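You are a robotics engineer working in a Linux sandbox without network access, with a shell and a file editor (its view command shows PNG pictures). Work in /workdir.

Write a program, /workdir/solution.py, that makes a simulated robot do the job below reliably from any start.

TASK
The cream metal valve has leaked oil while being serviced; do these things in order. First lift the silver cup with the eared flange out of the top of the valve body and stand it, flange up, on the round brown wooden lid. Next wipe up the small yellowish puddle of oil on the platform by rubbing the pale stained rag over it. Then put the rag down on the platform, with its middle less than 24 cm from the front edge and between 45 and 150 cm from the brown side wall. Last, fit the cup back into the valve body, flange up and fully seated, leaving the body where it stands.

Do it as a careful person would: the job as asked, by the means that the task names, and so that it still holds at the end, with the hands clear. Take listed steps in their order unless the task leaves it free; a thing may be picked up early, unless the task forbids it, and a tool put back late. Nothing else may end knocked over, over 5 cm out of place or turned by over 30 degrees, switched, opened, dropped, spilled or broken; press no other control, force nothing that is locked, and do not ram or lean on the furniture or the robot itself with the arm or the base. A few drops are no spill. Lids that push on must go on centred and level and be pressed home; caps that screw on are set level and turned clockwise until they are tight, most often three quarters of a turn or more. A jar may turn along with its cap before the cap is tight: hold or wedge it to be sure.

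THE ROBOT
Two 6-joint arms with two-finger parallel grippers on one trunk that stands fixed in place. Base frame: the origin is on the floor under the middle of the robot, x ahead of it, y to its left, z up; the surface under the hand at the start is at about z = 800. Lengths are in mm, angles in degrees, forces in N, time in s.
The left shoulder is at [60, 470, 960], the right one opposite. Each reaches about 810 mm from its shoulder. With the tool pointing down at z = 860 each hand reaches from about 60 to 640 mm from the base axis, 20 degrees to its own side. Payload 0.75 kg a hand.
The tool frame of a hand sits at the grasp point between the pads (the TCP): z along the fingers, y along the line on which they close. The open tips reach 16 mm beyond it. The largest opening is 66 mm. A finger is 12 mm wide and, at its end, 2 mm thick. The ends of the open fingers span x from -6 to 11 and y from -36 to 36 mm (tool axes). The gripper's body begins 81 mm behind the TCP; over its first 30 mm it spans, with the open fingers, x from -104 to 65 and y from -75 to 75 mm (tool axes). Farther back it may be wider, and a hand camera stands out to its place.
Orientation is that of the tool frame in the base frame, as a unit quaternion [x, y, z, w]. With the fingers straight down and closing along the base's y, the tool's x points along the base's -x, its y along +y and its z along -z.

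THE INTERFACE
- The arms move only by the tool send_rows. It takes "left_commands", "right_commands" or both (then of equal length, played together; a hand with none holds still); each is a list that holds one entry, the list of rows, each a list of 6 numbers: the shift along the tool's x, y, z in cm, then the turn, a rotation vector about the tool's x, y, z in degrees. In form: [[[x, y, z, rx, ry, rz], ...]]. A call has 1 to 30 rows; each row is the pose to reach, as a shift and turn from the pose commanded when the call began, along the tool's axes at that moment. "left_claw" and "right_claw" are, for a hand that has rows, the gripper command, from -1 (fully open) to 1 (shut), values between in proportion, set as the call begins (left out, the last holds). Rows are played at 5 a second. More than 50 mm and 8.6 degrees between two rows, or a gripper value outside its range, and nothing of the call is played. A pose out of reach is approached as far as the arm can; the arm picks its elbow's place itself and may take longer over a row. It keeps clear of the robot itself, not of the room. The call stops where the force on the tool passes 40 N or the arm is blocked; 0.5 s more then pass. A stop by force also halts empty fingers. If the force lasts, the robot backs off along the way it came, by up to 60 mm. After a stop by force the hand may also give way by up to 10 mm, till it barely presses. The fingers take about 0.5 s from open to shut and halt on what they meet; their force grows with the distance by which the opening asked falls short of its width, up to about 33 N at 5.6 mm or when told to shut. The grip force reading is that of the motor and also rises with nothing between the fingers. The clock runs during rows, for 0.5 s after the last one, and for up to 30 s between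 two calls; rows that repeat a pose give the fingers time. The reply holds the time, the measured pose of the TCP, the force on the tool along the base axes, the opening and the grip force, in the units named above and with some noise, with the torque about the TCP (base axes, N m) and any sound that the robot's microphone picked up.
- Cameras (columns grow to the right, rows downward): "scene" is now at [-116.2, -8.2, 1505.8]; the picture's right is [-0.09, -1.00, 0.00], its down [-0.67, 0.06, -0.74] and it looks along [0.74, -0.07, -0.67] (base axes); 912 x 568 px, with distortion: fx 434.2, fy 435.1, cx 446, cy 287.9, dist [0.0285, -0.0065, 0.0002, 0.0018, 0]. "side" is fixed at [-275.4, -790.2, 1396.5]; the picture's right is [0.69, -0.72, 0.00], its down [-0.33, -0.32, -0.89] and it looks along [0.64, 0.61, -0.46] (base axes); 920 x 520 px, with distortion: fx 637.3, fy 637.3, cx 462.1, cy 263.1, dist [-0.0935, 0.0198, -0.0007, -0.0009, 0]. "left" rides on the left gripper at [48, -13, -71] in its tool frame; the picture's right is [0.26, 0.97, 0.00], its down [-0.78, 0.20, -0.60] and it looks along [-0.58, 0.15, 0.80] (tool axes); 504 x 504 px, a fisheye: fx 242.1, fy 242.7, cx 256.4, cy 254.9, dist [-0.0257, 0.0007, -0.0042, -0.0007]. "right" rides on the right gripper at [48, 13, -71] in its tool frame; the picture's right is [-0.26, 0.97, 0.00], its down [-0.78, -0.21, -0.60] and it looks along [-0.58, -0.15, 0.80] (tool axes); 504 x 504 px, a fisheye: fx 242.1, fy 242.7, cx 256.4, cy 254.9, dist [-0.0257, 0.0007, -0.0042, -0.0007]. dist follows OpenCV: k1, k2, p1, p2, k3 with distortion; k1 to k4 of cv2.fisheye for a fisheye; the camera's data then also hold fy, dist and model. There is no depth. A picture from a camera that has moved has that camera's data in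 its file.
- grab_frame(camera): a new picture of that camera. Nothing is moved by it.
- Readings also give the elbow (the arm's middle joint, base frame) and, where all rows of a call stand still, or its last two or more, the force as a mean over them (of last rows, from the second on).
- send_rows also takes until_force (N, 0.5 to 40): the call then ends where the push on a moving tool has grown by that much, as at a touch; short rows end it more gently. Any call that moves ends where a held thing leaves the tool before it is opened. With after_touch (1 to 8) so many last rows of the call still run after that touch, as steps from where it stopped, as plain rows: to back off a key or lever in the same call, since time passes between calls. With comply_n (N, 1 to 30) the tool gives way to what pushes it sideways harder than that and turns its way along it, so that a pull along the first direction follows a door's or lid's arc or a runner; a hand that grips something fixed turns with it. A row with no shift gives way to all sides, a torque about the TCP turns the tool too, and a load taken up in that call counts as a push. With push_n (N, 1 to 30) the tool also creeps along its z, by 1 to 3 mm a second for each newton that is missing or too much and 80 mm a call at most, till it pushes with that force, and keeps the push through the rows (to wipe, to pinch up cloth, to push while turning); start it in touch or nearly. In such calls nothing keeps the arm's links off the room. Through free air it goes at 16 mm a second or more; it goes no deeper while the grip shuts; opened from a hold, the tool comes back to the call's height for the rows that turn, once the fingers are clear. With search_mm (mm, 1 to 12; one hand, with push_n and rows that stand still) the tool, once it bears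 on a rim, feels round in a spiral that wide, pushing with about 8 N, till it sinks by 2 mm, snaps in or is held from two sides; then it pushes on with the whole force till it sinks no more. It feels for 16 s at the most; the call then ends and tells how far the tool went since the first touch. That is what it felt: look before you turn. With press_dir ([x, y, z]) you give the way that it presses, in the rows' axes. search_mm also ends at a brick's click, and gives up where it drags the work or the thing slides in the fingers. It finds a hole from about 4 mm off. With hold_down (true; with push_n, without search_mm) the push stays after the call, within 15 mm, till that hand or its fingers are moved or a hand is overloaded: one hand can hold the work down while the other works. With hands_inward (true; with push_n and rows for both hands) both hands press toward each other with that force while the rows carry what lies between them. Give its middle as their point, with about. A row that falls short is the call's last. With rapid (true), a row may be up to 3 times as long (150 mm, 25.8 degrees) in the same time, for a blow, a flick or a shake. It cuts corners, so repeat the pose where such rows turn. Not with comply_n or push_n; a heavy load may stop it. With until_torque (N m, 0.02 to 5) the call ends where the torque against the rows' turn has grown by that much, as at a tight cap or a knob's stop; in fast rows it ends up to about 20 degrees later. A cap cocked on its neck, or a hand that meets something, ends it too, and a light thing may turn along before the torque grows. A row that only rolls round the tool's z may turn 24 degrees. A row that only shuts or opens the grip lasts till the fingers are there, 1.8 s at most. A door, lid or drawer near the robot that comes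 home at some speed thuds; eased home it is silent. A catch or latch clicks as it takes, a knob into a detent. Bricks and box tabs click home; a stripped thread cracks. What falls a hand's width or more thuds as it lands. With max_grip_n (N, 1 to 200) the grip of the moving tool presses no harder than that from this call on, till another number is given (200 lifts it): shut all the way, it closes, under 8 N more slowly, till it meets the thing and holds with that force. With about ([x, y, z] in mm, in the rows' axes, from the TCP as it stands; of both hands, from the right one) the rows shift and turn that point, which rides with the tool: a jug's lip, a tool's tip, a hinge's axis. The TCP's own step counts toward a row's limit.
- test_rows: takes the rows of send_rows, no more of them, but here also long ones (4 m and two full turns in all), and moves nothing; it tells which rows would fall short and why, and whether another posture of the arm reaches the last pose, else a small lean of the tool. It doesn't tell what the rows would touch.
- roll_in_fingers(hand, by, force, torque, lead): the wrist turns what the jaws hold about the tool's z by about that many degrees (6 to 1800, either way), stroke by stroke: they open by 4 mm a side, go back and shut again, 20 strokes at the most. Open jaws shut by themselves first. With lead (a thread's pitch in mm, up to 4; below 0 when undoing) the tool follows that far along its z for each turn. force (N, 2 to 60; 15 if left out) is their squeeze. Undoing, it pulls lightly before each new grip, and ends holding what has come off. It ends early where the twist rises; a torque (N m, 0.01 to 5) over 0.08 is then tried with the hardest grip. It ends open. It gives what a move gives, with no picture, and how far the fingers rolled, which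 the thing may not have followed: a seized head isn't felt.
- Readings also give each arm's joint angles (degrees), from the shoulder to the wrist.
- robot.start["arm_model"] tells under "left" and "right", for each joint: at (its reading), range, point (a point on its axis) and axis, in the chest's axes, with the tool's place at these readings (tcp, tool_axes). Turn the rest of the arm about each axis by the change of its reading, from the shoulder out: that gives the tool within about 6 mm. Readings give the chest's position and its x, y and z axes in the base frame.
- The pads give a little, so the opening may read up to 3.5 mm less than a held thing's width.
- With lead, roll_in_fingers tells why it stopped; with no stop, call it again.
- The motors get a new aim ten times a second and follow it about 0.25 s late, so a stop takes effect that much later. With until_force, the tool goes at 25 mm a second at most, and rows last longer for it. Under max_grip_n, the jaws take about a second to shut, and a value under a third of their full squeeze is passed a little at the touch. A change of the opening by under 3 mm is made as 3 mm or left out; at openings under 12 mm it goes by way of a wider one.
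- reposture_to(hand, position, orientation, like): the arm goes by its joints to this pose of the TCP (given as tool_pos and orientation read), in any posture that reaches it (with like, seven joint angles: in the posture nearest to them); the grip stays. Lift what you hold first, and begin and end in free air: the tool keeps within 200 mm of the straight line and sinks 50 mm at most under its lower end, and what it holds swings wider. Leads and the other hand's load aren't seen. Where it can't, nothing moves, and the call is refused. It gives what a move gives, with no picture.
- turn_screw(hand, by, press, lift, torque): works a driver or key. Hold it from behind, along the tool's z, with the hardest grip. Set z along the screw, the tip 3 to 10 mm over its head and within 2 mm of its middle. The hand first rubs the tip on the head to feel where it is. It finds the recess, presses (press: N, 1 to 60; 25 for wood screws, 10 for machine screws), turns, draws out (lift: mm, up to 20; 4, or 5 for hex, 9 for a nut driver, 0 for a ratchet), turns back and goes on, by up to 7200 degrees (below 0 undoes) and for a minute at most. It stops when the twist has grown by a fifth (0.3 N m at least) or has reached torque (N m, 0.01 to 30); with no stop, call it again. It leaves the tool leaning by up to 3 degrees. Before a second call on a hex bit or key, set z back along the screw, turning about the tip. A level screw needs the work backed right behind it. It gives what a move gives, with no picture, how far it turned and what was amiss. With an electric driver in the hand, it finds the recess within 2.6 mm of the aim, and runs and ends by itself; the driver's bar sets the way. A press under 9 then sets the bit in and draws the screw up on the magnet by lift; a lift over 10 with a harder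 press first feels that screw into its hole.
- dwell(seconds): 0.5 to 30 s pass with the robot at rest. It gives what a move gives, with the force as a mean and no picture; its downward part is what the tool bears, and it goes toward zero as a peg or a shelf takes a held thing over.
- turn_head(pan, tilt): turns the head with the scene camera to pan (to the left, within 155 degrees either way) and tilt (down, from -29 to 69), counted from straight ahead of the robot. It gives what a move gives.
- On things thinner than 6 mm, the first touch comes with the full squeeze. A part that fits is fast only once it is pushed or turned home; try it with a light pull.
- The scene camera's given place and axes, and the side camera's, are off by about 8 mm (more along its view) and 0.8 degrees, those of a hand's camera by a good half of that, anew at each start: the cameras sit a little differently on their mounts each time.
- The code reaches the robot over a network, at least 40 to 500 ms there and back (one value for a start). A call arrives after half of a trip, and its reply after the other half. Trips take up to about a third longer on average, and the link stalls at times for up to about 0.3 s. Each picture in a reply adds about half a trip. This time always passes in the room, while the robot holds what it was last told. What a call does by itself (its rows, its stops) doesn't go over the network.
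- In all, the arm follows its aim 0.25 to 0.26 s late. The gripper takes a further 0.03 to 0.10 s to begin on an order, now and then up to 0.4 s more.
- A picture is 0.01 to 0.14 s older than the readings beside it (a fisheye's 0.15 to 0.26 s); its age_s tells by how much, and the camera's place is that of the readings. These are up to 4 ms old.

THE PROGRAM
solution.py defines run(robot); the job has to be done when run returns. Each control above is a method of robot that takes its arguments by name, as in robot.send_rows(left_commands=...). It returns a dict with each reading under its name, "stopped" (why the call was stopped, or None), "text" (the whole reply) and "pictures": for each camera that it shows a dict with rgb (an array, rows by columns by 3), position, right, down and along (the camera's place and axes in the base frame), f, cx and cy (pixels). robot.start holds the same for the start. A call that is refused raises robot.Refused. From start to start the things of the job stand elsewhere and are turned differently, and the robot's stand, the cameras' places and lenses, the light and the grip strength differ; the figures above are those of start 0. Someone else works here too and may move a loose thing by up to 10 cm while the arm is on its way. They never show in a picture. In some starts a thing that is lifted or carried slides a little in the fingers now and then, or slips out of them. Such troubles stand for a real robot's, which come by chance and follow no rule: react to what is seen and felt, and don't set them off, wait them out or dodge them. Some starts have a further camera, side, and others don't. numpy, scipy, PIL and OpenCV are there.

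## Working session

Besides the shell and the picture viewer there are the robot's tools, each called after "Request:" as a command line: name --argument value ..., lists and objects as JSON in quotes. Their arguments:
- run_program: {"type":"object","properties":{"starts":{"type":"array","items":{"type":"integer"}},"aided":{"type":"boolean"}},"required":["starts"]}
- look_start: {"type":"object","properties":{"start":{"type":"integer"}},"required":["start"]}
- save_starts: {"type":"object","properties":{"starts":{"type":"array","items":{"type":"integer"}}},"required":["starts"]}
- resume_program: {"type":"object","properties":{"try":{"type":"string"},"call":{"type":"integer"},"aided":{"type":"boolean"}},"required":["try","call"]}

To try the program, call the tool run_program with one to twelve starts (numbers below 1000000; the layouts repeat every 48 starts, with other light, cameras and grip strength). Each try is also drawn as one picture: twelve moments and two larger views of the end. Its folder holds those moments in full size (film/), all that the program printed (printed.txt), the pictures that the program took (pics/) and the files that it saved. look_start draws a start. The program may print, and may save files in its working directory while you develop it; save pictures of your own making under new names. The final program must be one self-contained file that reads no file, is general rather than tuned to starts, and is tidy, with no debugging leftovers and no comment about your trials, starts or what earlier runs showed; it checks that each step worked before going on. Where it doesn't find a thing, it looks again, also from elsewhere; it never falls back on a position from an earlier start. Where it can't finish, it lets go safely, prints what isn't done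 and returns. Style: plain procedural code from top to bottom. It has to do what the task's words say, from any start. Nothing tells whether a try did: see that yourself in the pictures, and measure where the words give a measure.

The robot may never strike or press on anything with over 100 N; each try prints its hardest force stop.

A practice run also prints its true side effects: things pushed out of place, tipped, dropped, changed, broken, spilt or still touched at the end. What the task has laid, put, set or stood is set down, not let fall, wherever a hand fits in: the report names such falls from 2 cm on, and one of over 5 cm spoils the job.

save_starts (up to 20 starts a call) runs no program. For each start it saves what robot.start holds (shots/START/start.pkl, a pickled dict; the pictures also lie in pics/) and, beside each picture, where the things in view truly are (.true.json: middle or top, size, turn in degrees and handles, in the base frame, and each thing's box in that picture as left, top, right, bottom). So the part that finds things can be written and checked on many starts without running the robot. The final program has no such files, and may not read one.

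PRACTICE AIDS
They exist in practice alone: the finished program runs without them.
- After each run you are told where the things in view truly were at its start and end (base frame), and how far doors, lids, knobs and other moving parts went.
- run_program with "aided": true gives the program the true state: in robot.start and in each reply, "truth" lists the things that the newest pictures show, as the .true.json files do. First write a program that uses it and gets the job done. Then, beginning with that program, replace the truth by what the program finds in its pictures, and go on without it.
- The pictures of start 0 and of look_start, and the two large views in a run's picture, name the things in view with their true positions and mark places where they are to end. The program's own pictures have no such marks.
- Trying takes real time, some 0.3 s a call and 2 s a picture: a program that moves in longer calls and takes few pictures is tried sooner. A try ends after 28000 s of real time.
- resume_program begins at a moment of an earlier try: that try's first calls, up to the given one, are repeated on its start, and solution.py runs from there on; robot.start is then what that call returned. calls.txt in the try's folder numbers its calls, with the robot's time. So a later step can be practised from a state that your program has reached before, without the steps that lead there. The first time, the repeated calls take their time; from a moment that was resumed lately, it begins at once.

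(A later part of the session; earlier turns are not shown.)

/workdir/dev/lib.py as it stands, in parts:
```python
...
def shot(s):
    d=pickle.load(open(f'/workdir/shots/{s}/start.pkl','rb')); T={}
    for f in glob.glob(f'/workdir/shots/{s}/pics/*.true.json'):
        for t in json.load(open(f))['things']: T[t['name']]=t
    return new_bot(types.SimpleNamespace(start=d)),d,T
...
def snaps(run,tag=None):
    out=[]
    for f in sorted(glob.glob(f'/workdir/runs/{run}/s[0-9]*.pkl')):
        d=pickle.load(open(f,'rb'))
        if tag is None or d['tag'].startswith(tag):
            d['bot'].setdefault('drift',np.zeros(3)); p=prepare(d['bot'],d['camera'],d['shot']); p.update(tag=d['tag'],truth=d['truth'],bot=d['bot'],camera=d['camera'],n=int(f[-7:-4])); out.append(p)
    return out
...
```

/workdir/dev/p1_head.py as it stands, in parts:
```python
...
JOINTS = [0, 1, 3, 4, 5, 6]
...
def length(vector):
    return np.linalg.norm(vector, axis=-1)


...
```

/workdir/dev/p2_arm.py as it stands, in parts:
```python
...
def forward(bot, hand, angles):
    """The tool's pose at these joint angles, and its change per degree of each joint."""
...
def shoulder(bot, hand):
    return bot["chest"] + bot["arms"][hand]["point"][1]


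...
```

View /workdir/runs/015_start19/film.png

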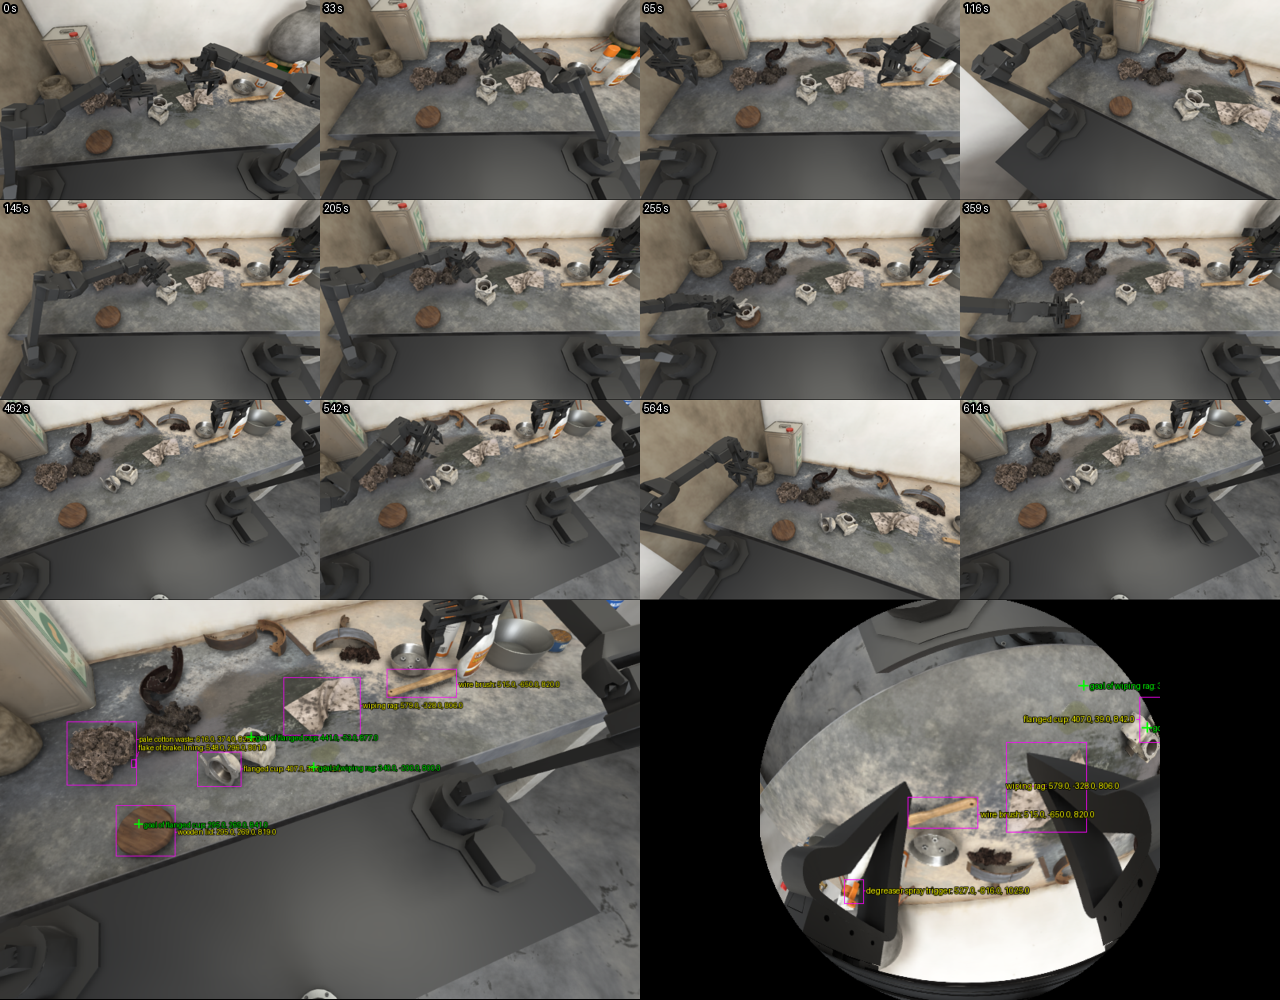

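```bash
cd /workdir/dev; cat > t1.py <<'E'
from lib import *
import sys
S=snaps(sys.argv[1])
for p in S[int(sys.argv[2]):int(sys.argv[3])]:
    T=p['truth']; r=p['bot']['read']
    def g(n):
        t=T.get(n)
        return '-' if t is None else '%s y%.0f'%(np.round(t.get('middle',t.get('centre',t.get('top')))),t.get('yaw',0))
    print(p['n'],'%.0f'%r['time'],p['tag'][:22],g('flanged cup'),g('valve body'),[g(n) for n in T if 'lid' in n],np.round(r['left_contact_force']),np.round(r['left_joint angles']))
E
python3 t1.py 015_start19 16 49; cat mont.py
```

```text
16 121 look/search [444. -61. 905.] y33 - ['[295. 269. 819.] y-44'] [ 6. -2.  2.] [  8. -22.   0. 107.  -2.  95.  -0.]
17 126 look/view_from_above [444. -61. 905.] y33 [444. -61. 841.] y45 ['[295. 269. 819.] y-44'] [-4.  4. -0.] [ 43.  -4.   0. 105.  -1.  79.  -1.]
18 138 look/pick_cup [444. -61. 905.] y33 [444. -61. 841.] y45 ['[295. 269. 819.] y-44'] [ 18. -26.   4.] [ 54.  38.   0.  51.   2.  65. -95.]
19 142 look/pick_cup [444. -61. 905.] y33 [444. -61. 841.] y45 ['[295. 269. 819.] y-44'] [ 11. -14.   0.] [ 54.  38.   0.  55.   2.  62. -95.]
20 153 look/pick_cup [444. -61. 905.] y33 [444. -61. 841.] y45 ['[295. 269. 819.] y-44'] [  8. -10.  35.] [ 54.  36.   0.  60.   2.  56. -95.]
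21 180 look/search [424. -40. 905.] y34 - ['[295. 269. 819.] y-44'] [ 4. -2. -3.] [  8. -22.   0. 106.  -2.  96.   0.]
22 192 look/view_from_above [424. -40. 905.] y34 [436. -54. 844.] y45 ['[295. 269. 819.] y-44'] [-1.  2. -9.] [55. 36.  0. 47. -1. 72. -0.]
23 194 look/stand_cup_on_lid [424. -40. 905.] y34 [436. -54. 844.] y45 ['[295. 269. 819.] y-44'] [ 1. -1. -6.] [55. 36.  0. 47. -1. 72. -0.]
24 210 look/pick_cup [424. -40. 905.] y34 [436. -54. 844.] y45 ['[295. 269. 819.] y-44'] [ 3. -2.  6.] [  48.   22.    0.   84.   23.   39. -151.]
25 215 look/pick_cup [424. -40. 905.] y34 [436. -54. 844.] y45 ['[295. 269. 819.] y-44'] [ 14. -15.  -1.] [  48.   25.    0.   85.   26.   35. -154.]
26 219 look/pick_cup [424. -40. 905.] y34 [436. -54. 844.] y45 ['[295. 269. 819.] y-44'] [ 2. -2.  6.] [  48.   27.    0.   86.   28.   32. -155.]
27 225 look/look_at_held_cup [421. -36. 927.] y33 [443. -58. 841.] y47 ['[295. 269. 819.] y-44'] [ -1.   1. -10.] [  48.   25.    0.   85.   25.   36. -152.]
28 233 look/look_at_held_cup [296. 270. 930.] y56 [443. -58. 841.] y47 ['[295. 269. 819.] y-44'] [-1. -1.  6.] [  28.  -30.    0.  143.   18.   42. -144.]
29 244 look/look_at_held_cup [295. 266. 874.] y55 [443. -58. 841.] y47 ['[295. 269. 819.] y-44'] [-5.  3.  2.] [  26.  -22.    0.  151.   36.   29. -165.]
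30 252 look/look_at_held_cup [296. 266. 866.] y54 [443. -58. 841.] y47 ['[295. 269. 819.] y-44'] [ 4. -4.  4.] [  25.  -20.    0.  152.   40.   26. -171.]
31 258 look/release_cup [296. 266. 866.] y54 [443. -58. 841.] y47 ['[295. 269. 819.] y-44'] [  2.   0. -11.] [  25.  -29.    0.  147.   27.   37. -156.]
32 279 look/view_from_above [296. 266. 866.] y54 [443. -58. 841.] y47 ['[295. 269. 819.] y-44'] [-17.  24.  -9.] [55. 39.  0. 44. -2. 72. -0.]
33 292 look/pick_cup [296. 266. 866.] y54 [443. -58. 841.] y47 ['[295. 269. 819.] y-44'] [ 4. -0. -9.] [ 59. -29.   0. 147. -36.  39. -42.]
34 296 look/pick_cup [299. 263. 869.] y54 [443. -58. 841.] y47 ['[295. 269. 819.] y-44'] [-1.  0. 11.] [ 60. -23.   0. 150. -44.  34. -32.]
35 302 look/pick_cup [303. 261. 879.] y56 [443. -58. 841.] y47 ['[295. 269. 819.] y-44'] [-1. -2.  6.] [ 64. -18.   0. 158. -77.  28.   6.]
36 319 look/search [333. 245. 866.] y53 - ['[295. 269. 819.] y-44'] [ -9.   1. -10.] [  8. -22.   0. 106.  -2.  95.   0.]
37 328 look/view_from_above [333. 245. 866.] y53 [443. -58. 841.] y47 ['[295. 269. 819.] y-44'] [-10.  10.  -4.] [41.  3.  0. 96. -2. 81. -0.]
38 335 look/view_from_above [333. 245. 866.] y53 [443. -58. 841.] y47 ['[295. 269. 819.] y-44'] [-16.  23.  -9.] [55. 38.  0. 48. -2. 70. -0.]
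39 346 look/pick_cup [333. 245. 866.] y53 [443. -58. 841.] y47 ['[295. 269. 819.] y-44'] [ 1. -2.  7.] [ 59. -16.   0. 138. -38.  38.  -8.]
40 350 look/pick_cup [333. 245. 866.] y53 [443. -58. 841.] y47 ['[295. 269. 819.] y-44'] [-1. -2.  7.] [ 59. -14.   0. 140. -42.  34.  -3.]
41 355 look/pick_cup [333. 245. 866.] y53 [443. -58. 841.] y47 ['[295. 269. 819.] y-44'] [  5. -12.  -4.] [ 59. -10.   0. 143. -51.  29.   7.]
42 368 look/look_at_held_cup [334. 247. 892.] y54 [443. -58. 841.] y47 ['[295. 269. 819.] y-44'] [  1.   0. -11.] [ 59. -14.   0. 140. -42.  34.  -2.]
43 376 look/look_at_held_cup [449. -63. 966.] y35 [443. -58. 841.] y47 ['[295. 269. 819.] y-44'] [-6. 10. -4.] [ 60.  47.   0.  31. -11.  80. -51.]
44 387 look/look_at_held_cup [453. -64. 940.] y35 [444. -58. 841.] y46 ['[295. 269. 819.] y-44'] [-7. 10. -4.] [ 60.  42.   0.  49. -12.  67. -49.]
45 402 look/look_at_held_cup [420. -22. 918.] y35 [443. -57. 842.] y46 ['[295. 269. 819.] y-44'] [-6.  6. -4.] [ 54.  58.   0.  16.   6. 104. -50.]
46 417 look/look_at_held_cup [416. -16. 912.] y35 [438. -52. 844.] y46 ['[295. 269. 819.] y-44'] [  8. -14.  20.] [ 55.  56.   0.  22.   3. 103. -50.]
47 435 look/look_at_held_cup [407.  39. 842.] y51 [446. -59. 841.] y45 ['[295. 269. 819.] y-44'] [ 13. -18.  -0.] [ 55.  58.   0.  19.   4. 112. -50.]
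48 446 look/search [407.  39. 842.] y51 - ['[295. 269. 819.] y-44'] [11. -2.  6.] [  8. -23.   0. 107.  -2.  95.   0.]
import cv2,numpy as np,sys
def mont(ims,cols,out):
    h=max(i.shape[0] for i in ims);w=max(i.shape[1] for i in ims)
    rows=(len(ims)+cols-1)//cols
    M=np.zeros((rows*h,cols*w,3),np.uint8)
    for k,i in enumerate(ims):
        if i.ndim==2: i=cv2.cvtColor(i,cv2.COLOR_GRAY2BGR)
        M[k//cols*h:k//cols*h+i.shape[0],k%cols*w:k%cols*w+i.shape[1]]=i
    cv2.imwrite(out,M)
def scat(x,y,c=None,w=270,h=190):
    im=np.full((h,w,3),255,np.uint8); x=np.array(x);y=np.array(y)
    X=lambda v:int(10+(v-x.min())/(np.ptp(x)+1e-9)*(w-20)); Y=lambda v:int(h-15-(v-y.min())/(np.ptp(y)+1e-9)*(h-30))
    cv2.line(im,(X(0),0),(X(0),h),(200,)*3); cv2.line(im,(0,Y(0)),(w,Y(0)),(200,)*3)
    c=np.zeros(len(x)) if c is None else (c-np.min(c))/np.ptp(c)
    for a,b,k in zip(x,y,c): cv2.circle(im,(X(a),Y(b)),2,(int(255*(1-k)),0,int(255*k)),-1)
    cv2.putText(im,'x %.2f..%.2f y %.2f..%.2f'%(x.min(),x.max(),y.min(),y.max()),(3,11),0,.4,(0,0,0)); cv2.rectangle(im,(0,0),(w,h),(0,0,0))
    return im
```

```bash
cd /workdir/dev; cat > t2.py <<'E'
from lib import *
import sys
for run in ['013_start0','015_start19','015_start8','015_start2','015_start27']:
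    rows=[]
    for f in sorted(glob.glob(f'/workdir/runs/{run}/s[0-9]*.pkl')):
        d=pickle.load(open(f,'rb')); b=d['bot']; r=b['read']
        if d['camera']!='left': continue
        q=np.array(r['left_joint angles'])[JOINTS]; P,J=forward(b,'left',q)
        Jm=np.vstack([np.degrees(J[:3])/1000,J[3:]])
        w=np.r_[r['left_contact_force'],r['left_torque']]
        rows.append(np.r_[Jm.T@w,length(w[:3]),q[2],r['left_opening']])
    rows=np.array(rows)
    print(run,len(rows),'p10',np.percentile(rows[:,:6],10,axis=0),'p90',np.percentile(rows[:,:6],90,axis=0))
    if run=='015_start8': print(rows[8:60])
E
python3 t2.py; grep -h "pick \[" ../runs/01[345]*/log.txt | cut -c1-170
```

```text
013_start0 4 p10 [-0.38  0.21  2.29 -0.12  2.29  0.  ] p90 [-0.02  2.76  6.67 -0.06  5.15  0.05]
015_start19 41 p10 [-0.52 -3.09 -6.53 -0.43 -4.17 -0.06] p90 [0.54 4.06 6.97 0.29 4.87 0.05]
015_start8 105 p10 [-0.76 -3.15 -3.7  -0.5  -3.3  -0.06] p90 [1.44 3.43 4.48 0.52 2.59 0.1 ]
[[ -1.15  -0.55   1.86   0.     1.59   0.06  13.07  54.2   27.8 ]
 [  0.15   2.23   1.85   0.12   0.77  -0.06   3.91  56.8   27.8 ]
 [  0.29   4.48   1.3    0.14  -0.53  -0.04  10.6   56.3    9.2 ]
 [ -0.16  -0.85  -0.42   0.06   0.08   0.04   3.03 130.6    9.2 ]
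 [  0.48  -1.    -0.37   0.02   0.27  -0.07   3.73 136.8    9.2 ]
 [  0.08  -2.12  -1.78   0.24   0.22  -0.07   6.23 137.4    9.2 ]
 [ -0.07   3.02   1.86  -0.18  -0.32   0.1   10.12 133.6   28.1 ]
 [ -0.11   2.89   6.35  -0.04   5.05  -0.03  29.42  42.3   66.  ]
 [ -0.55  -1.94  -2.13   0.16  -0.2   -0.07   6.72 130.    28.1 ]
 [  0.41  -2.34  -2.45   0.41   0.11  -0.1    7.34 131.8   28.1 ]
 [ -0.17  -2.04  -2.03   0.25   0.07  -0.08   6.41 134.2   28.1 ]
 [  0.13   3.14   1.97  -0.49  -0.19  -0.03   9.42 131.4    9.2 ]
 [  0.84  -0.35  -3.58  -0.07  -2.99   0.    20.81  48.5    9.2 ]
 [ -0.26  -1.66  -1.89   0.06  -0.17  -0.05   6.06 130.5    9.2 ]
 [ -0.19  -1.04  -0.52   0.18   0.5    0.03   3.43  69.7    9.2 ]
 [  0.02  -1.72  -1.33   0.43   0.24   0.02   5.36  76.     9.2 ]
 [ -0.1   -2.62  -1.27   0.31   0.5   -0.04   6.21  76.5    9.2 ]
 [ -0.26   2.21  -0.24  -0.42  -1.82   0.03   8.1   72.5   28.3 ]
 [ -1.26   1.94   4.9   -0.19   4.33   0.07  21.51  43.2   66.  ]
 [ -0.5   -2.42  -2.14   0.59   0.09   0.04   7.81  79.7   28.1 ]
 [ -0.19  -1.94  -1.42   0.47   0.36   0.02   5.89  81.7   28.1 ]
 [ -0.73  -2.21  -1.67   0.29   0.24   0.05   6.5   84.1   28.1 ]
 [  0.23   3.49   1.54  -0.53  -1.24  -0.04   9.74  82.     9.  ]
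 [  0.11  -0.99  -2.12  -0.07  -1.93   0.06  10.83  37.3    8.7 ]
 [ -0.31  -1.62  -1.69  -0.5    0.21   0.04   5.47 112.5    8.7 ]
 [  0.2   -1.03  -1.55  -0.2   -0.47   0.08   3.52 117.9    8.7 ]
 [ -0.3   -2.69  -2.17  -0.68   0.31   0.05   7.31 118.3    8.7 ]
 [  0.56   2.73   1.59   0.63  -0.74  -0.06   7.86 114.6   27.8 ]
 [ -0.56   1.93   4.73  -0.21   3.79  -0.1   22.22  43.6   65.8 ]
 [  0.48  -2.41  -2.52  -0.56  -0.06   0.09   7.26 114.5   27.8 ]
 [ -0.2   -2.17  -1.88  -0.58   0.33   0.05   6.21 116.5   27.8 ]
 [  0.49   3.02   2.     0.83  -0.3    0.07   7.76 118.5   27.8 ]
 [  0.48   3.93   2.55   0.92  -0.78  -0.04  10.75 116.7    9.9 ]
 [  3.31   0.72  -4.42   0.36  -5.06   0.11  32.97  42.5    9.9 ]
 [ -0.34  -1.83  -1.9   -0.35   0.18   0.13   5.69 123.4    9.9 ]
 [ -0.58  -1.12  -1.42   0.2   -0.13  -0.04   5.84  69.7    9.9 ]
 [ -0.04  -1.31  -1.03   0.3    0.26  -0.01   4.42  75.1    9.9 ]
 [  0.73  -1.91   1.79   0.09   2.22   0.03  12.96  75.4    9.9 ]
 [  0.12   3.08   1.24  -0.58  -1.22   0.     8.42  71.    27.8 ]
 [ -0.51  -1.88  -1.83  -0.13  -0.81  -0.     6.38  42.2   66.  ]
 [ -1.71   0.25  -4.52   0.19  -3.53   0.03  20.52  72.1   27.8 ]
 [ -0.67  -2.03  -1.55   0.16   0.27   0.04   6.33  74.9   27.8 ]
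 [ -0.05  -2.28  -1.61   0.57   0.3    0.02   6.4   75.4   27.8 ]
 [ -0.23   3.39   0.26  -0.61  -2.17   0.02  10.82  74.     8.7 ]
 [  3.68  -0.11  -5.32   0.2   -5.79   0.03  35.92  41.4    8.7 ]
 [ -2.82   2.22   5.35   0.46   3.93   0.08  24.04  51.5    8.7 ]
 [  0.4   -4.06  -2.07  -0.21  -0.11   0.13   6.74  51.5    8.7 ]
 [  3.11  -0.51  -5.42   0.11  -5.58   0.09  34.66  41.7    8.7 ]
 [ -2.05   3.27   4.41   0.45   3.07   0.09  14.21  49.4    8.7 ]
 [ -0.07  -3.5   -1.46  -0.24   0.16   0.09   6.74  50.9    8.7 ]
 [  1.28  -1.41  -3.17  -0.03  -2.6    0.06  16.94  40.8    8.7 ]
 [ -1.85   2.39   5.87   0.5    4.41  -0.04  27.46  48.9    8.7 ]]
015_start2 24 p10 [-0.44 -2.01 -4.71 -0.66 -2.65 -0.05] p90 [0.36 2.94 2.24 0.59 0.47 0.03]
015_start27 24 p10 [-0.59 -2.49 -5.96 -0.43 -4.99 -0.03] p90 [0.83 3.59 3.31 0.62 1.   0.08]
 14 t109 pick [129.    1.    0.  -32.   13.   32.8  -0. ] (array([ 47.8,  32.4,  70. ,  23.5,  88.7, 146.3]), 28.69510183925115)
 33 t336 pick [-104.     1.     0.   -32.    13.5   32.8    0. ] (array([ 39. , -12.6, 145.5, -29.3,  19.6, -45.2]), 32.53649383171978)
 17 t126 pick [ 90.    1.   -0.  -32.   18.5  32.8   0. ] (array([ 53.4,  37.8,  61.3,   3.7,  55.8, -95.5]), 32.19922464435686)
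 23 t194 pick [ 52.    1.  -10.  -32.   13.   32.8   1. ] (array([  47.5,   27.2,   86.1,   29.1,   32.7, -155.4]), 19.600603376705124)
 32 t279 pick [ 90.    1.  -10.  -32.   18.5  32.8   1. ] (array([ 58.9, -19.2, 153. , -49.1,  28.5, -23.9]), 18.538402702377397)
 38 t335 pick [129.    1.   10.  -32.   13.   32.8  -1. ] (array([ 58.4,  -9.7, 142.6, -48. ,  29.1,   6.1]), 19.1393593608378)
 17 t122 pick [129.    0.    0.  -32.   13.   32.8   0. ] (array([ 36.4,  22.6,  86.3,  24.2,  82.3, -34.8]), 43.67516480075835)
 26 t184 pick [129.    1.    0.  -32.   13.   32.8  -0. ] (array([  5.8,  21.1, 100.8,  24.7,  81. , 134.2]), 40.80578149598142)
 17 t126 pick [ 52.    1.   10.  -32.   13.   32.8  -1. ] (array([ 65.1,  40.8,  57.3, -22.7,  58.1, -16.2]), 29.168199330283585)
 26 t205 pick [ 52.    1.   10.  -32.   13.   32.8  -1. ] (array([ 50.1,   7.5, 121.9, -44.5,  45.4,  20.8]), 35.39358833072578)
 17 t130 pick [-104.     0.    20.   -32.    13.5   32.8   -2. ] (array([ 64. ,  43.8,  57.3, -16.2,  40.2, 134. ]), 26.19648829049737)
 26 t228 pick [-104.     0.    20.   -32.    13.5   32.8   -2. ] (array([ 20.5,  -0.7, 133.9,  55.9,  30.7,  28.5]), 20.701698123273502)
 38 t337 pick [-104.     0.    10.   -32.    13.5   32.8   -1. ] (array([ 17.8,  30.8,  83.4,  25.1,  88.3, -29.8]), 37.74202969769226)
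 48 t447 pick [-90.    0.   20.  -32.   13.5  32.8  -2. ] (array([  56.7,   11.2,  117.9,  -48.6,   49.3, -137.7]), 37.29630494357201)
 60 t596 pick [-104.     0.    10.   -32.    13.5   32.8   -1. ] (array([ 20.2,  35.1,  75.8,  21.4,  94.4, -36.8]), 31.627947787707456)
 87 t875 pick [-90.    0.   20.  -32.   13.5  32.8  -2. ] (array([  56.6,   10.7,  118.8,  -49.3,   48.3, -138.2]), 36.848171035988884)
 99 t1027 pick [-104.     0.    10.   -32.    13.5   32.8   -1. ] (array([ 19.7,  34.9,  76.2,  21.8,  94.1, -36.1]), 31.908956633190485)
```

```bash
cd /workdir/runs; cut -c1-150 015_start8/log.txt | sed -n 14,75p
```

```text
 17 t130 wall 772.0 210.0 [ 376. -250.  800.]
 17 t130 pick [-104.     0.    20.   -32.    13.5   32.8   -2. ] (array([ 64. ,  43.8,  57.3, -16.2,  40.2, 134. ]), 26.19648829049737)
 18 t148   sight 0.89 [ 422.1 -137.4  932.1] [ 0.6 -0.4 -0.1  0.1  0.1  0.2]
 19 t154   sight 0.88 [ 422.8 -136.8  931.9] [ 0.7  0.6 -0.1 -0.1 -0.1 -0.1]
 20 t163   sight 0.85 [ 422.9 -137.   932.1] [ 0.2 -0.2  0.2  0.3 -0.1 -3.7]
 21 t177   held 0.79 9.2 [ 420.5 -137.2  952.8] [ 1.5 -0.6 -0.8 -0.2  1.9 -2.7]
 22 t189   held 0.83 9.2 [397.1 239.1 959.9] [-0.2  0.3 -0.3  0.2  0.3 -0.2]
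 22 t189   lid seen [398. 240. 838.] [400. 242. 838.]
 23 t195   held 0.84 9.2 [397.7 239.8 904.9] [ 0.4 -0.4 -0.   0.1  0.2  0. ]
 23 t195   lowered F[ 1.  -0.2  7.1] op9.2/33  [ 1.9 -0.3  3.2  0.  -0.6 -0.1]
 23 t195   pressed F[0.4 0.7 6.8] op9.2/33  [ 2.  -0.1  3.1 -0.1 -0.5 -0. ]
 24 t204   held 0.84 9.2 [399.5 239.9 897.2] [-0.5 -0.   0.2 -0.2 -0.1 -0.3]
 25 t210   sight 0.90 [399.6 238.6 897.8] [ 0.2 -1.3  0.6  0.4  0.4 -0.2]
 25 t210   on lid? [399.6 238.6 897.8] None
 26 t228   body 0.82 seen 1.00 [ 427.1 -134.9  884.5] [-0.1  1.4 -0.5  0.3  0.1 -0.2]
 26 t228 pick [-104.     0.    20.   -32.    13.5   32.8   -2. ] (array([ 20.5,  -0.7, 133.9,  55.9,  30.7,  28.5]), 20.701698123273502)
 27 t242   sight 0.90 [399.8 238.5 897.8] [ 0.2 -0.2  0.  -0.2  0.2 -0. ]
 28 t246   sight 0.90 [399.9 238.9 897.3] [ 0.1  0.5 -0.5 -0.  -0.2  0. ]
 29 t251   sight 0.88 [399.4 239.3 897.3] [-0.6  0.4 -0.1 -0.3 -0.  -3.6]
 30 t260   held 0.84 9.2 [398.5 240.6 923.7] [ 0.5  0.1  1.  -0.2 -0.7 -3.6]
 31 t275   held 0.80 9.2 [ 412.8 -137.2  995.2] [ 0.9 -0.3 -0.7 -0.5 -0.8  0.9]
 31 t275   body 0.87 seen 0.17 [ 429.  -136.4  884.6] [ 1.9 -1.5  0.  -0.  -0.  -0.1]
 32 t287   held 0.83 9.2 [395.5 240.8 960.8] [-0.7  0.6  0.7  0.1  0.9 -0.9]
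 32 t287   lid seen [398. 240. 838.] None
 33 t298 lid [396. 236. 838.] None
 34 t305   held 0.89 9.2 [396.  236.  965.4] [-0.7  1.2 -0.   0.1  0.6 -0.2]
 34 t305   lid seen [396. 236. 838.] [402. 240. 838.]
 35 t310   held 0.87 9.2 [396.1 236.1 905.5] [-0.2 -0.2  0.1 -0.1 -0.2  0.2]
 35 t310   lowered F[ 7.1 -1.1  8. ] op9.2/33  [ 0.2 -0.1  2.1  0.  -0.3 -0.3]
 35 t310   pressed F[-0.2  1.3  6.4] op9.2/33  [ 0.1 -0.1  2.1 -0.1 -0.3 -0.3]
 36 t318   held 0.89 9.2 [395.8 236.2 896.3] [-0.3  0.3  0.3 -0.3 -0.  -0.1]
 37 t325   sight 0.84 [395.  235.1 897.2] [-0.8 -1.1  0.9  0.4 -0.1 -0.2]
 37 t325 seated? [371.4 -34.5   6.6]
 38 t337   body 0.84 seen 1.00 [ 427.6 -135.2  884.2] [ 0.5 -0.3 -0.3  0.3  0.  -0.2]
 38 t337 pick [-104.     0.    10.   -32.    13.5   32.8   -1. ] (array([ 17.8,  30.8,  83.4,  25.1,  88.3, -29.8]), 37.74202969769226)
 39 t351   sight 0.89 [395.2 235.4 897. ] [ 0.3  0.3 -0.3 -0.3 -0.3  0.2]
 40 t355   sight 0.87 [395.5 235.3 896.7] [ 0.2 -0.1 -0.3  0.   0.1 -0. ]
 41 t360   sight 0.90 [395.7 236.1 896.5] [ 0.2  0.8 -0.2  0.  -0.  -0.1]
 42 t369   held 0.86 9.0 [395.5 238.  919.2] [-0.6  0.  -0.5  0.4 -0.1  0.3]
 43 t387   held 0.82 8.7 [ 413.3 -135.6  990.2] [ 1.2  1.  -1.1  0.4  1.   0. ]
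 43 t387   body 0.80 seen 0.28 [ 427.9 -136.3  884.2] [ 0.3 -1.1  0.1 -0.1 -0.  -1.1]
 44 t409   held 0.83 8.7 [398.5 238.8 963.6] [ 0.9 -0.   0.4 -0.2  0.3 -0.3]
 44 t409   lid seen [396. 236. 838.] [398. 240. 838.]
 45 t416   held 0.82 8.7 [395.7 236.  904.8] [ 0.1  0.5  0.1 -0.1  0.2 -0.1]
 45 t416   lowered F[ 0.7 -2.6  5.8] op8.7/33  [ 1.6 -0.4  1.2 -0.  -0.1 -0. ]
 45 t416   pressed F[ 0.1 -1.2  7.1] op8.7/33  [ 1.9 -0.6  1.1  0.1 -0.3 -0.2]
 46 t424   held 0.83 8.7 [397.9 235.  894.9] [ 0.1 -0.3 -0.2  0.1 -0.1 -0.1]
 47 t431   sight 0.89 [398.3 234.9 895. ] [ 0.4 -0.1  0.1 -0.1  0.8  0. ]
 47 t431 seated? [371.4 -36.5   7.4]
 48 t447   body 0.84 seen 1.00 [ 427.7 -135.1  883.9] [ 0.1  0.1 -0.3  0.2  0.   0. ]
 48 t447 pick [-90.    0.   20.  -32.   13.5  32.8  -2. ] (array([  56.7,   11.2,  117.9,  -48.6,   49.3, -137.7]), 37.29630494357201)
 49 t465   sight 0.90 [398.5 235.7 894.7] [ 0.2  0.7 -0.3 -0.2  0.  -0. ]
 50 t470   sight 0.90 [398.3 235.7 894.8] [-0.1  0.1  0.  -0.1 -0.2  0. ]
 51 t479   sight 0.87 [398.7 235.7 895. ] [ 0.4 -0.1  0.3  0.2 -0.3 -0. ]
 52 t493   held 0.84 9.9 [398.5 236.4 920.8] [ 0.6  1.   0.3 -0.5  0.8 -1.4]
 53 t516   held 0.81 9.9 [ 413.9 -136.3  992.9] [-0.4  0.7 -0.1  0.  -0.3 -0.1]
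 53 t516   body 0.90 seen 0.19 [ 428.9 -135.9  883.9] [ 1.2 -0.8  0.  -0.  -0.  -1.1]
 54 t540   held 0.84 9.9 [396.  236.  962.6] [ 0.2 -0.2 -0.1 -0.2 -0.1 -0.1]
 54 t540   lid seen [396. 236. 838.] None
 55 t556 lid [396. 236. 838.] None
 56 t563   held 0.86 9.9 [396.  236.7 961.3] [-0.8  1.3 -0.1  0.1 -0.2 -0.2]
 56 t563   lid seen [396. 236. 838.] [404. 240. 838.]
```

```bash
cd /workdir/runs; cut -c1-130 015_start8/log.txt | sed -n 83,175p | grep -v "sight\|lid"
```

```text
 60 t596 pick [-104.     0.    10.   -32.    13.5   32.8   -1. ] (array([ 20.2,  35.1,  75.8,  21.4,  94.4, -36.8]), 31.6279477877
 64 t634   held 0.85 8.7 [396.2 235.4 917.7] [ 0.1 -0.3 -0.9  2.3 -1.7  0.2]
 65 t652   held 0.78 8.7 [ 413.3 -137.4  993.1] [ 1.4  0.6 -0.5  0.7  0.1  0.2]
 65 t652   body 0.81 seen 0.36 [ 428.1 -136.1  883.8] [ 0.3 -0.7  0.1 -0.2 -0.  -0.8]
 66 t664   held 0.79 8.7 [ 420.4 -136.1  948.9] [ 0.4 -0.2 -0.1  0.1  0.2 -0.2]
 66 t664   lowered F[-1.4  5.3  4.9] op8.7/33  [ 0.5 -2.7  8.5 -0.6 -0.4 -0.2]
 66 t664   pressed F[-1.   0.3  6.6] op8.7/33  [ 1.2 -3.7  8.4 -1.1 -0.6 -0.2]
 67 t673   held 0.80 8.7 [ 423.1 -140.1  939. ] [-0.4  0.2 -0.3 -0.2 -0.   0. ]
 67 t673   seat held [5.3 7.9 1.4]
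 68 t681   held 0.80 8.7 [ 415.  -136.3  999.4] [-0.2 -0.3  0.2  0.1 -0.3 -0.2]
 68 t681   body 0.85 seen 0.47 [ 428.4 -136.2  883.9] [ 0.2 -0.2  0.1 -0.2 -0.   0.5]
 69 t691   held 0.80 8.7 [ 421.3 -137.4  946. ] [ 0.6  0.1 -0.2 -0.   0.6 -0.1]
 69 t691   lowered F[-0.1 -0.2  5. ] op8.7/33  [-0.3 -3.3  8.  -0.7 -0.5 -0.2]
 69 t691   pressed F[-0.9  1.   6.6] op8.7/33  [-0.3 -3.5  8.  -0.7 -0.7 -0.3]
 70 t700   held 0.80 8.7 [ 422.  -139.9  939.1] [-0.3  0.3  0.1 -0.2 -0.1 -0.1]
 70 t700   seat held [4.3 8.1 1.3]
 71 t708   held 0.80 8.7 [ 416.  -137.4  990.2] [ 0.  -0.3 -0.1  0.1 -0.1  0. ]
 71 t708   body 0.84 seen 0.36 [ 428.4 -136.   884. ] [ 0.   0.3  0.1 -0.2 -0.  -0.1]
 72 t716   held 0.80 8.7 [ 420.7 -138.7  945.5] [-0.2  0.2 -0.   0.1  0.3 -0.1]
 72 t716   lowered F[-2.1  1.8  7.2] op8.7/33  [-0.3 -0.8  8.1 -0.8 -0.2  0. ]
 72 t716   pressed F[-1.1 -1.3  7.2] op8.7/33  [-0.4 -1.1  8.1 -0.8 -0.4 -0. ]
 73 t725   held 0.79 8.7 [ 422.7 -139.3  939.1] [ 0.5  0.2 -0.  -0.2  0.1  0. ]
 73 t725   seat held [3.9 8.  1. ]
 74 t734   held 0.79 8.7 [ 413.7 -136.9  993.8] [-0.5 -0.4  0.2  0.1 -0.1 -0. ]
 74 t734   body 0.85 seen 0.39 [ 428.4 -136.2  884.1] [-0.  -0.2  0.1 -0.2 -0.  -0.2]
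 75 t745   held 0.79 8.7 [ 420.9 -135.6  945.6] [ 0.   0.4 -0.3 -0.2  0.2  0.1]
 75 t745   lowered F[-1.6  0.6  6.7] op8.7/33  [ 0.7  0.9  8.  -0.1 -0.7  0. ]
 75 t745   pressed F[ 0.  -1.7  5.8] op8.7/32  [ 0.8  0.2  6.7 -0.2 -0.7 -0.2]
 76 t754   held 0.81 8.7 [ 423.4 -134.5  938.8] [ 0.  -0.1  1.   1.  -1.8  0.5]
 76 t754   seat held [5.1 7.4 2.6]
 77 t763   held 0.81 8.7 [ 414.9 -137.8  993.8] [ 0.4 -0.2 -0.7 -0.2  1.   0. ]
 77 t763   body 0.81 seen 0.36 [ 427.8 -135.2  884.1] [-0.5  1.   0.1 -0.2 -0.  -0.5]
 78 t775   held 0.80 8.7 [ 422.3 -135.1  943.4] [-0.3 -0.1 -0.3  0.   0.3  0. ]
 78 t775   lowered F[ 2.1 -4.4  7. ] op8.7/33  [-0.7 -1.3  7.9 -0.6 -0.1  0. ]
 78 t775   pressed F[ 0.5 -2.4  7.1] op8.7/33  [-0.7 -1.6  7.6 -0.5 -0.2 -0.1]
 79 t784   held 0.79 8.7 [ 423.5 -137.1  939.1] [ 0.1  0.1 -0.  -0.4 -0.2  0.1]
 79 t784   seat held [3.8 7.6 1.1]
 80 t792   held 0.78 8.7 [ 414.5 -135.1  999.3] [-0.5  0.   0.3  0.1 -0.  -0.1]
 80 t792   body 0.84 seen 0.44 [ 427.5 -135.2  884.2] [-0.3  0.   0.1 -0.2 -0.   0.1]
 81 t804   held 0.80 8.7 [ 418.  -135.3  942.8] [ 0.2 -0.1 -0.1 -0.1  0.2 -0.1]
 81 t804   lowered F[-0.3 -2.8  7.2] op8.7/33  [ 0.7 -1.5  8.1 -0.7 -0.4 -0.2]
 81 t804   pressed F[-1.  -1.3  6.5] op8.7/33  [ 0.7 -1.8  7.9 -0.7 -0.4 -0.2]
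 82 t812   held 0.79 8.7 [ 420.4 -137.6  939. ] [-0.1 -0.1 -0.   0.1  0.   0. ]
 82 t812   seat held [2.6 7.8 0.8]
 83 t837   held 0.84 8.7 [398.  237.6 960.6] [ 0.2  0.3 -0.2 -0.2  0.  -0.2]
 84 t844   held 0.83 8.7 [395.3 235.9 905.6] [-0.1 -0.5  0.6 -0.1 -0.1  0. ]
 84 t844   lowered F[-0.2 -1.1  4.2] op8.7/33  [ 0.8 -0.7  1.   0.  -0.3  0.2]
 84 t844   pressed F[-2.3  0.8  7. ] op8.7/33  [ 1.6 -1.   1.   0.1 -0.5  0.1]
 85 t853   held 0.82 8.7 [397.6 235.4 894.8] [ 0.   0.4 -0.3 -0.1 -0.  -0.1]
 86 t859 seated? [371.8 -35.6   7.3]
 87 t875   body 0.84 seen 1.00 [ 427.1 -134.6  883.9] [-0.4  0.7 -0.3  0.2  0.   0.8]
 87 t875 pick [-90.    0.   20.  -32.   13.5  32.8  -2. ] (array([  56.6,   10.7,  118.8,  -49.3,   48.3, -138.2]), 36.84817103598
 91 t918   held 0.84 9.7 [399.5 236.9 919.3] [ 0.6  1.5 -0.4 -0.6  0.9 -0.4]
 92 t942   held 0.82 9.7 [ 411.7 -134.3  995. ] [ 0.2  0.8 -0.4  0.1 -0.1  0.1]
 92 t942   body 0.89 seen 0.19 [ 428.5 -135.4  883.9] [ 1.5 -0.8  0.  -0.1 -0.  -0.7]
 93 t966   held 0.86 9.7 [397.6 235.1 963.3] [ 0.1  0.  -0.   0.1  0.1  0. ]
 95 t989   held 0.85 9.7 [396.4 236.6 964.4] [-0.7  1.5 -0.3  0.2 -0.  -0.1]
 96 t1000   held 0.86 9.7 [397.7 236.5 905.1] [ 0.1 -0.1 -0.1 -0.1 -0.3  0.1]
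 96 t1000   lowered F[ 1.5 -0.1  9. ] op9.7/32  [-0.   0.7  2.4 -0.4 -0.1 -0.3]
 96 t1000   pressed F[-1.6  1.3  5.9] op9.7/33  [ 0.   0.7  2.5 -0.6 -0.  -0.1]
 97 t1009   held 0.87 9.7 [398.3 236.7 896.8] [ 0.1  0.   0.3 -0.1  0.2  0. ]
 98 t1016 seated? [371.1 -33.6   6.5]
 99 t1027   body 0.85 seen 1.00 [ 427.4 -134.7  883.7] [ 0.3 -0.2 -0.2  0.1 -0.   0. ]
 99 t1027 pick [-104.     0.    10.   -32.    13.5   32.8   -1. ] (array([ 19.7,  34.9,  76.2,  21.8,  94.1, -36.1]), 31.908956633
103 t1062   held 0.87 9.0 [396.5 237.6 919.9] [ 0.7 -0.2  1.6 -0.1  0.   0.3]
103 t1062   STOPPED stopped in row 2 (left hand): the force on the tool passed its limit at 40 N (the readings are from after the 
104 t1080   held 0.82 9.0 [ 414.4 -134.3  997.4] [ 1.5  0.4 -0.8  0.   0.   0.2]
104 t1080   body 0.83 seen 0.39 [ 427.8 -135.2  883.8] [ 0.5 -0.5  0.1 -0.2 -0.  -0.7]
105 t1092   held 0.81 9.0 [ 418.5 -136.1  947.8] [-0.4  0.4  0.4  0.2  0.4 -0.3]
106 t1102   held 0.82 9.0 [ 419.7 -137.   952.1] [ 0.3 -0.  -0.4  0.   0.3  0. ]
106 t1102   lowered F[-2.6  4.   6. ] op9.0/33  [-0.5 -1.2  8.1 -0.8 -0.2 -0.1]
106 t1102   pressed F[-2.9  4.2  6.8] op9.0/33  [-0.2 -2.   8.4 -0.9 -0.4 -0. ]
107 t1112   held 0.81 9.0 [ 421.9 -138.   938.5] [ 0.1 -0.3 -0.8 -0.4 -0.6  0.5]
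107 t1112   seat held [4.  7.6 1.6]
108 t1120   held 0.82 9.0 [ 414.3 -135.3  993.1] [-0.2  0.3  0.8 -0.   0.4 -0.5]
108 t1120   body 0.85 seen 0.33 [ 427.5 -135.1  883.9] [-0.3  0.2  0.1 -0.2 -0.  -0.6]
109 t1132   held 0.81 9.0 [ 420.  -136.7  950.4] [ 0.1 -0.3  0.3  0.1  0.3 -0. ]
109 t1132   lowered F[  3.4 -10.7   5.4] op9.0/33  [-0.9 -1.3  8.4 -0.7 -0.4 -0.2]
```

```bash
cd /workdir/dev; python3 t1.py 015_start8 64 82 | cut -c1-170; python3 t1.py 015_start8 103 120 | cut -c1-170; python3 -c "
from lib import *
b,d,T=shot(0); m=d['arm_model']['left']
for k in m: print(k,m[k])
for s in range(36):
    b,d,T=shot(s); c=T['flanged cup']['middle']; l=T['wooden lid']['middle']
    print(s,c[:2],'%.0f'%T['flanged cup']['yaw'],'L %.0f R %.0f'%(length(np.subtract(c[:2],shoulder(b,'left')[:2])),length(np.subtract(c[:2],shoulder(b,'right')[:2]))),l[:2],'L %.0f R %.0f'%(length(np.subtract(l[:2],shoulder(b,'left')[:2])),length(np.subtract(l[:2],shoulder(b,'right')[:2]))))
"
```

```text
64 634 look/look_at_held_cup [401. 238. 887.] y143 [ 422. -136.  841.] y-85 ['[402. 240. 819.] y42'] [  4.  -2. -10.] [ 22.  34.   0.  74.  18.  96. -34.]
65 652 look/look_at_held_cup [ 415. -137.  967.] y-97 [ 422. -136.  841.] y-85 ['[402. 240. 819.] y42'] [ 11. -34.   2.] [ 70.  46.   0.  41. -30.  59. 140.]
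66 664 look/look_at_held_cup [ 420. -137.  922.] y-98 [ 422. -136.  841.] y-85 ['[402. 240. 819.] y42'] [-7. 23. -3.] [ 69.  46.   0.  52. -32.  48. 144.]
67 673 look/look_at_held_cup [ 423. -142.  913.] y-98 [ 422. -136.  841.] y-85 ['[402. 240. 819.] y42'] [-2.  2.  6.] [ 69.  47.   0.  52. -33.  46. 146.]
68 681 look/look_at_held_cup [ 416. -136.  973.] y-98 [ 422. -136.  841.] y-85 ['[402. 240. 819.] y42'] [ 11. -33.   3.] [ 70.  46.   0.  42. -29.  58. 140.]
69 691 look/look_at_held_cup [ 421. -138.  919.] y-98 [ 422. -136.  841.] y-85 ['[402. 240. 819.] y42'] [-4. 13. -4.] [ 69.  47.   0.  49. -32.  50. 144.]
70 700 look/look_at_held_cup [ 422. -141.  913.] y-98 [ 422. -136.  841.] y-85 ['[402. 240. 819.] y42'] [-2.  4.  5.] [ 69.  47.   0.  51. -34.  47. 147.]
71 708 look/look_at_held_cup [ 417. -137.  964.] y-97 [ 422. -136.  841.] y-85 ['[402. 240. 819.] y42'] [  6. -16.   4.] [ 70.  47.   0.  41. -30.  59. 141.]
72 716 look/look_at_held_cup [ 421. -139.  919.] y-98 [ 422. -136.  841.] y-85 ['[402. 240. 819.] y42'] [-10.  25.  -3.] [ 69.  47.   0.  49. -32.  50. 144.]
73 725 look/look_at_held_cup [ 423. -141.  913.] y-98 [ 422. -136.  841.] y-85 ['[402. 240. 819.] y42'] [-2.  2.  6.] [ 69.  48.   0.  51. -34.  48. 147.]
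74 734 look/look_at_held_cup [ 415. -136.  967.] y-97 [ 422. -136.  841.] y-85 ['[402. 240. 819.] y42'] [ 12. -34.   2.] [ 70.  46.   0.  41. -30.  59. 141.]
75 745 look/look_at_held_cup [ 421. -136.  919.] y-98 [ 422. -136.  841.] y-85 ['[402. 240. 819.] y42'] [  9. -23.  -2.] [ 69.  46.   0.  51. -33.  49. 146.]
76 754 look/look_at_held_cup [ 425. -135.  912.] y-98 [ 423. -136.  842.] y-85 ['[402. 240. 819.] y42'] [-1.  2.  5.] [ 69.  46.   0.  53. -35.  47. 146.]
77 763 look/look_at_held_cup [ 415. -137.  967.] y-98 [ 421. -135.  841.] y-85 ['[402. 240. 819.] y42'] [ 12. -33.   2.] [ 69.  46.   0.  43. -28.  57. 140.]
78 775 look/look_at_held_cup [ 422. -136.  917.] y-99 [ 421. -135.  841.] y-85 ['[402. 240. 819.] y42'] [-6. 19. -4.] [ 69.  46.   0.  52. -31.  48. 144.]
79 784 look/look_at_held_cup [ 424. -138.  913.] y-99 [ 421. -135.  841.] y-85 ['[402. 240. 819.] y42'] [-0. -4.  8.] [ 69.  46.   0.  53. -33.  46. 145.]
80 792 look/look_at_held_cup [ 416. -134.  973.] y-98 [ 421. -135.  841.] y-85 ['[402. 240. 819.] y42'] [ 13. -33.   3.] [ 69.  45.   0.  43. -28.  58. 139.]
81 804 look/look_at_held_cup [ 418. -136.  916.] y-99 [ 421. -135.  841.] y-85 ['[402. 240. 819.] y42'] [  7. -21.  -0.] [ 69.  46.   0.  52. -32.  48. 144.]
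103 1062 look/look_at_held_cup [401. 240. 889.] y144 [ 421. -135.  841.] y-85 ['[402. 240. 819.] y41'] [  1.  -1. -10.] [ 21.  34.   0.  75.  18.  96. -33.]
104 1080 look/look_at_held_cup [ 415. -134.  971.] y-97 [ 421. -135.  841.] y-85 ['[402. 240. 819.] y41'] [-10.  28.  -8.] [ 69.  48.   0.  35. -26.  64. 137.]
105 1092 look/look_at_held_cup [ 419. -136.  921.] y-99 [ 420. -135.  841.] y-85 ['[402. 240. 819.] y41'] [  9. -20.  -4.] [ 68.  48.   0.  47. -27.  52. 140.]
106 1102 look/look_at_held_cup [ 420. -138.  926.] y-98 [ 420. -135.  841.] y-85 ['[402. 240. 819.] y41'] [-10.  26.  -5.] [ 68.  48.   0.  46. -27.  52. 141.]
107 1112 look/look_at_held_cup [ 422. -139.  913.] y-98 [ 421. -135.  841.] y-85 ['[402. 240. 819.] y41'] [-4.  8.  5.] [ 68.  48.   0.  49. -29.  49. 142.]
108 1120 look/look_at_held_cup [ 415. -135.  967.] y-98 [ 421. -135.  841.] y-85 ['[402. 240. 819.] y41'] [ 3. -9.  1.] [ 69.  48.   0.  37. -25.  62. 136.]
109 1132 look/look_at_held_cup [ 421. -137.  924.] y-99 [ 421. -135.  841.] y-85 ['[402. 240. 819.] y41'] [-4. 10. -7.] [ 68.  47.   0.  47. -28.  52. 140.]
110 1141 look/look_at_held_cup [ 421. -139.  913.] y-99 [ 421. -135.  841.] y-85 ['[402. 240. 819.] y41'] [ 0. -7.  7.] [ 68.  47.   0.  50. -29.  48. 142.]
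111 1150 look/look_at_held_cup [ 416. -133.  977.] y-98 [ 421. -135.  841.] y-85 ['[402. 240. 819.] y41'] [ 1. -2.  1.] [ 69.  48.   0.  36. -25.  63. 136.]
112 1162 look/look_at_held_cup [ 422. -140.  927.] y-99 [ 421. -135.  841.] y-85 ['[402. 240. 819.] y41'] [ 2. -2. -9.] [ 69.  48.   0.  45. -28.  53. 140.]
113 1171 look/look_at_held_cup [ 424. -139.  913.] y-98 [ 421. -135.  841.] y-85 ['[402. 240. 819.] y41'] [-2.  5.  6.] [ 69.  49.   0.  46. -30.  52. 143.]
114 1180 look/look_at_held_cup [ 414. -136.  980.] y-98 [ 421. -135.  841.] y-85 ['[402. 240. 819.] y41'] [-1.  4. -1.] [ 69.  50.   0.  31. -26.  67. 135.]
115 1190 look/look_at_held_cup [ 420. -135.  920.] y-99 [ 420. -133.  841.] y-86 ['[402. 240. 819.] y41'] [  4. -15.  -4.] [ 69.  47.   0.  48. -30.  52. 142.]
116 1198 look/look_at_held_cup [ 420. -134.  919.] y-98 [ 420. -133.  841.] y-86 ['[402. 240. 819.] y41'] [  5. -13.  -0.] [ 69.  48.   0.  46. -31.  54. 143.]
117 1207 look/look_at_held_cup [ 422. -135.  905.] y-98 [ 420. -133.  841.] y-86 ['[402. 240. 819.] y41'] [-2.  1.  7.] [ 69.  49.   0.  48. -33.  51. 145.]
118 1213 look/release_cup [ 422. -135.  905.] y-98 [ 420. -133.  841.] y-86 ['[402. 240. 819.] y41'] [ 1. -1. -8.] [ 70.  47.   0.  43. -31.  58. 142.]
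at [60.21, 17.03, 0.0, 57.62, 0.07, 106.07, 60.14]
range [[-175.0, 175.0], [-104.0, 70.0], [0.0, 0.0], [2.0, 178.0], [-175.0, 175.0], [-105.0, 126.0], [-175.0, 175.0]]
point [[60.0, 470.0, -48.1], [60.0, 470.0, 0.0], [60.0, 470.0, 0.0], [131.9, 344.3, 269.4], [227.8, 176.9, 322.3], [275.7, 93.2, 348.8], [274.9, 94.3, 244.1]]
axis [[0.0, 0.0, -1.0], [0.8679, 0.4968, 0.0], [0.0, 0.0, 0.0], [0.8679, 0.4968, 0.0], [-0.4791, 0.8369, -0.2647], [0.868, 0.4965, -0.0011], [0.0073, -0.0104, 0.9999]]
slides [False, False, False, False, False, False, False]
tcp [274.3, 95.3, 149.1]
tool_axes [[-1.0, 0.0008, 0.0065], [0.0009, 0.9999, 0.0104], [-0.0065, 0.0104, -0.9999]]Traceback (most recent call last):
  File "<string>", line 6, in <module>
    b,d,T=shot(s); c=T['flanged cup']['middle']; l=T['wooden lid']['middle']
                     ~~~~~~~~~~~~~~~~^^^^^^^^^^
KeyError: 'middle'
```

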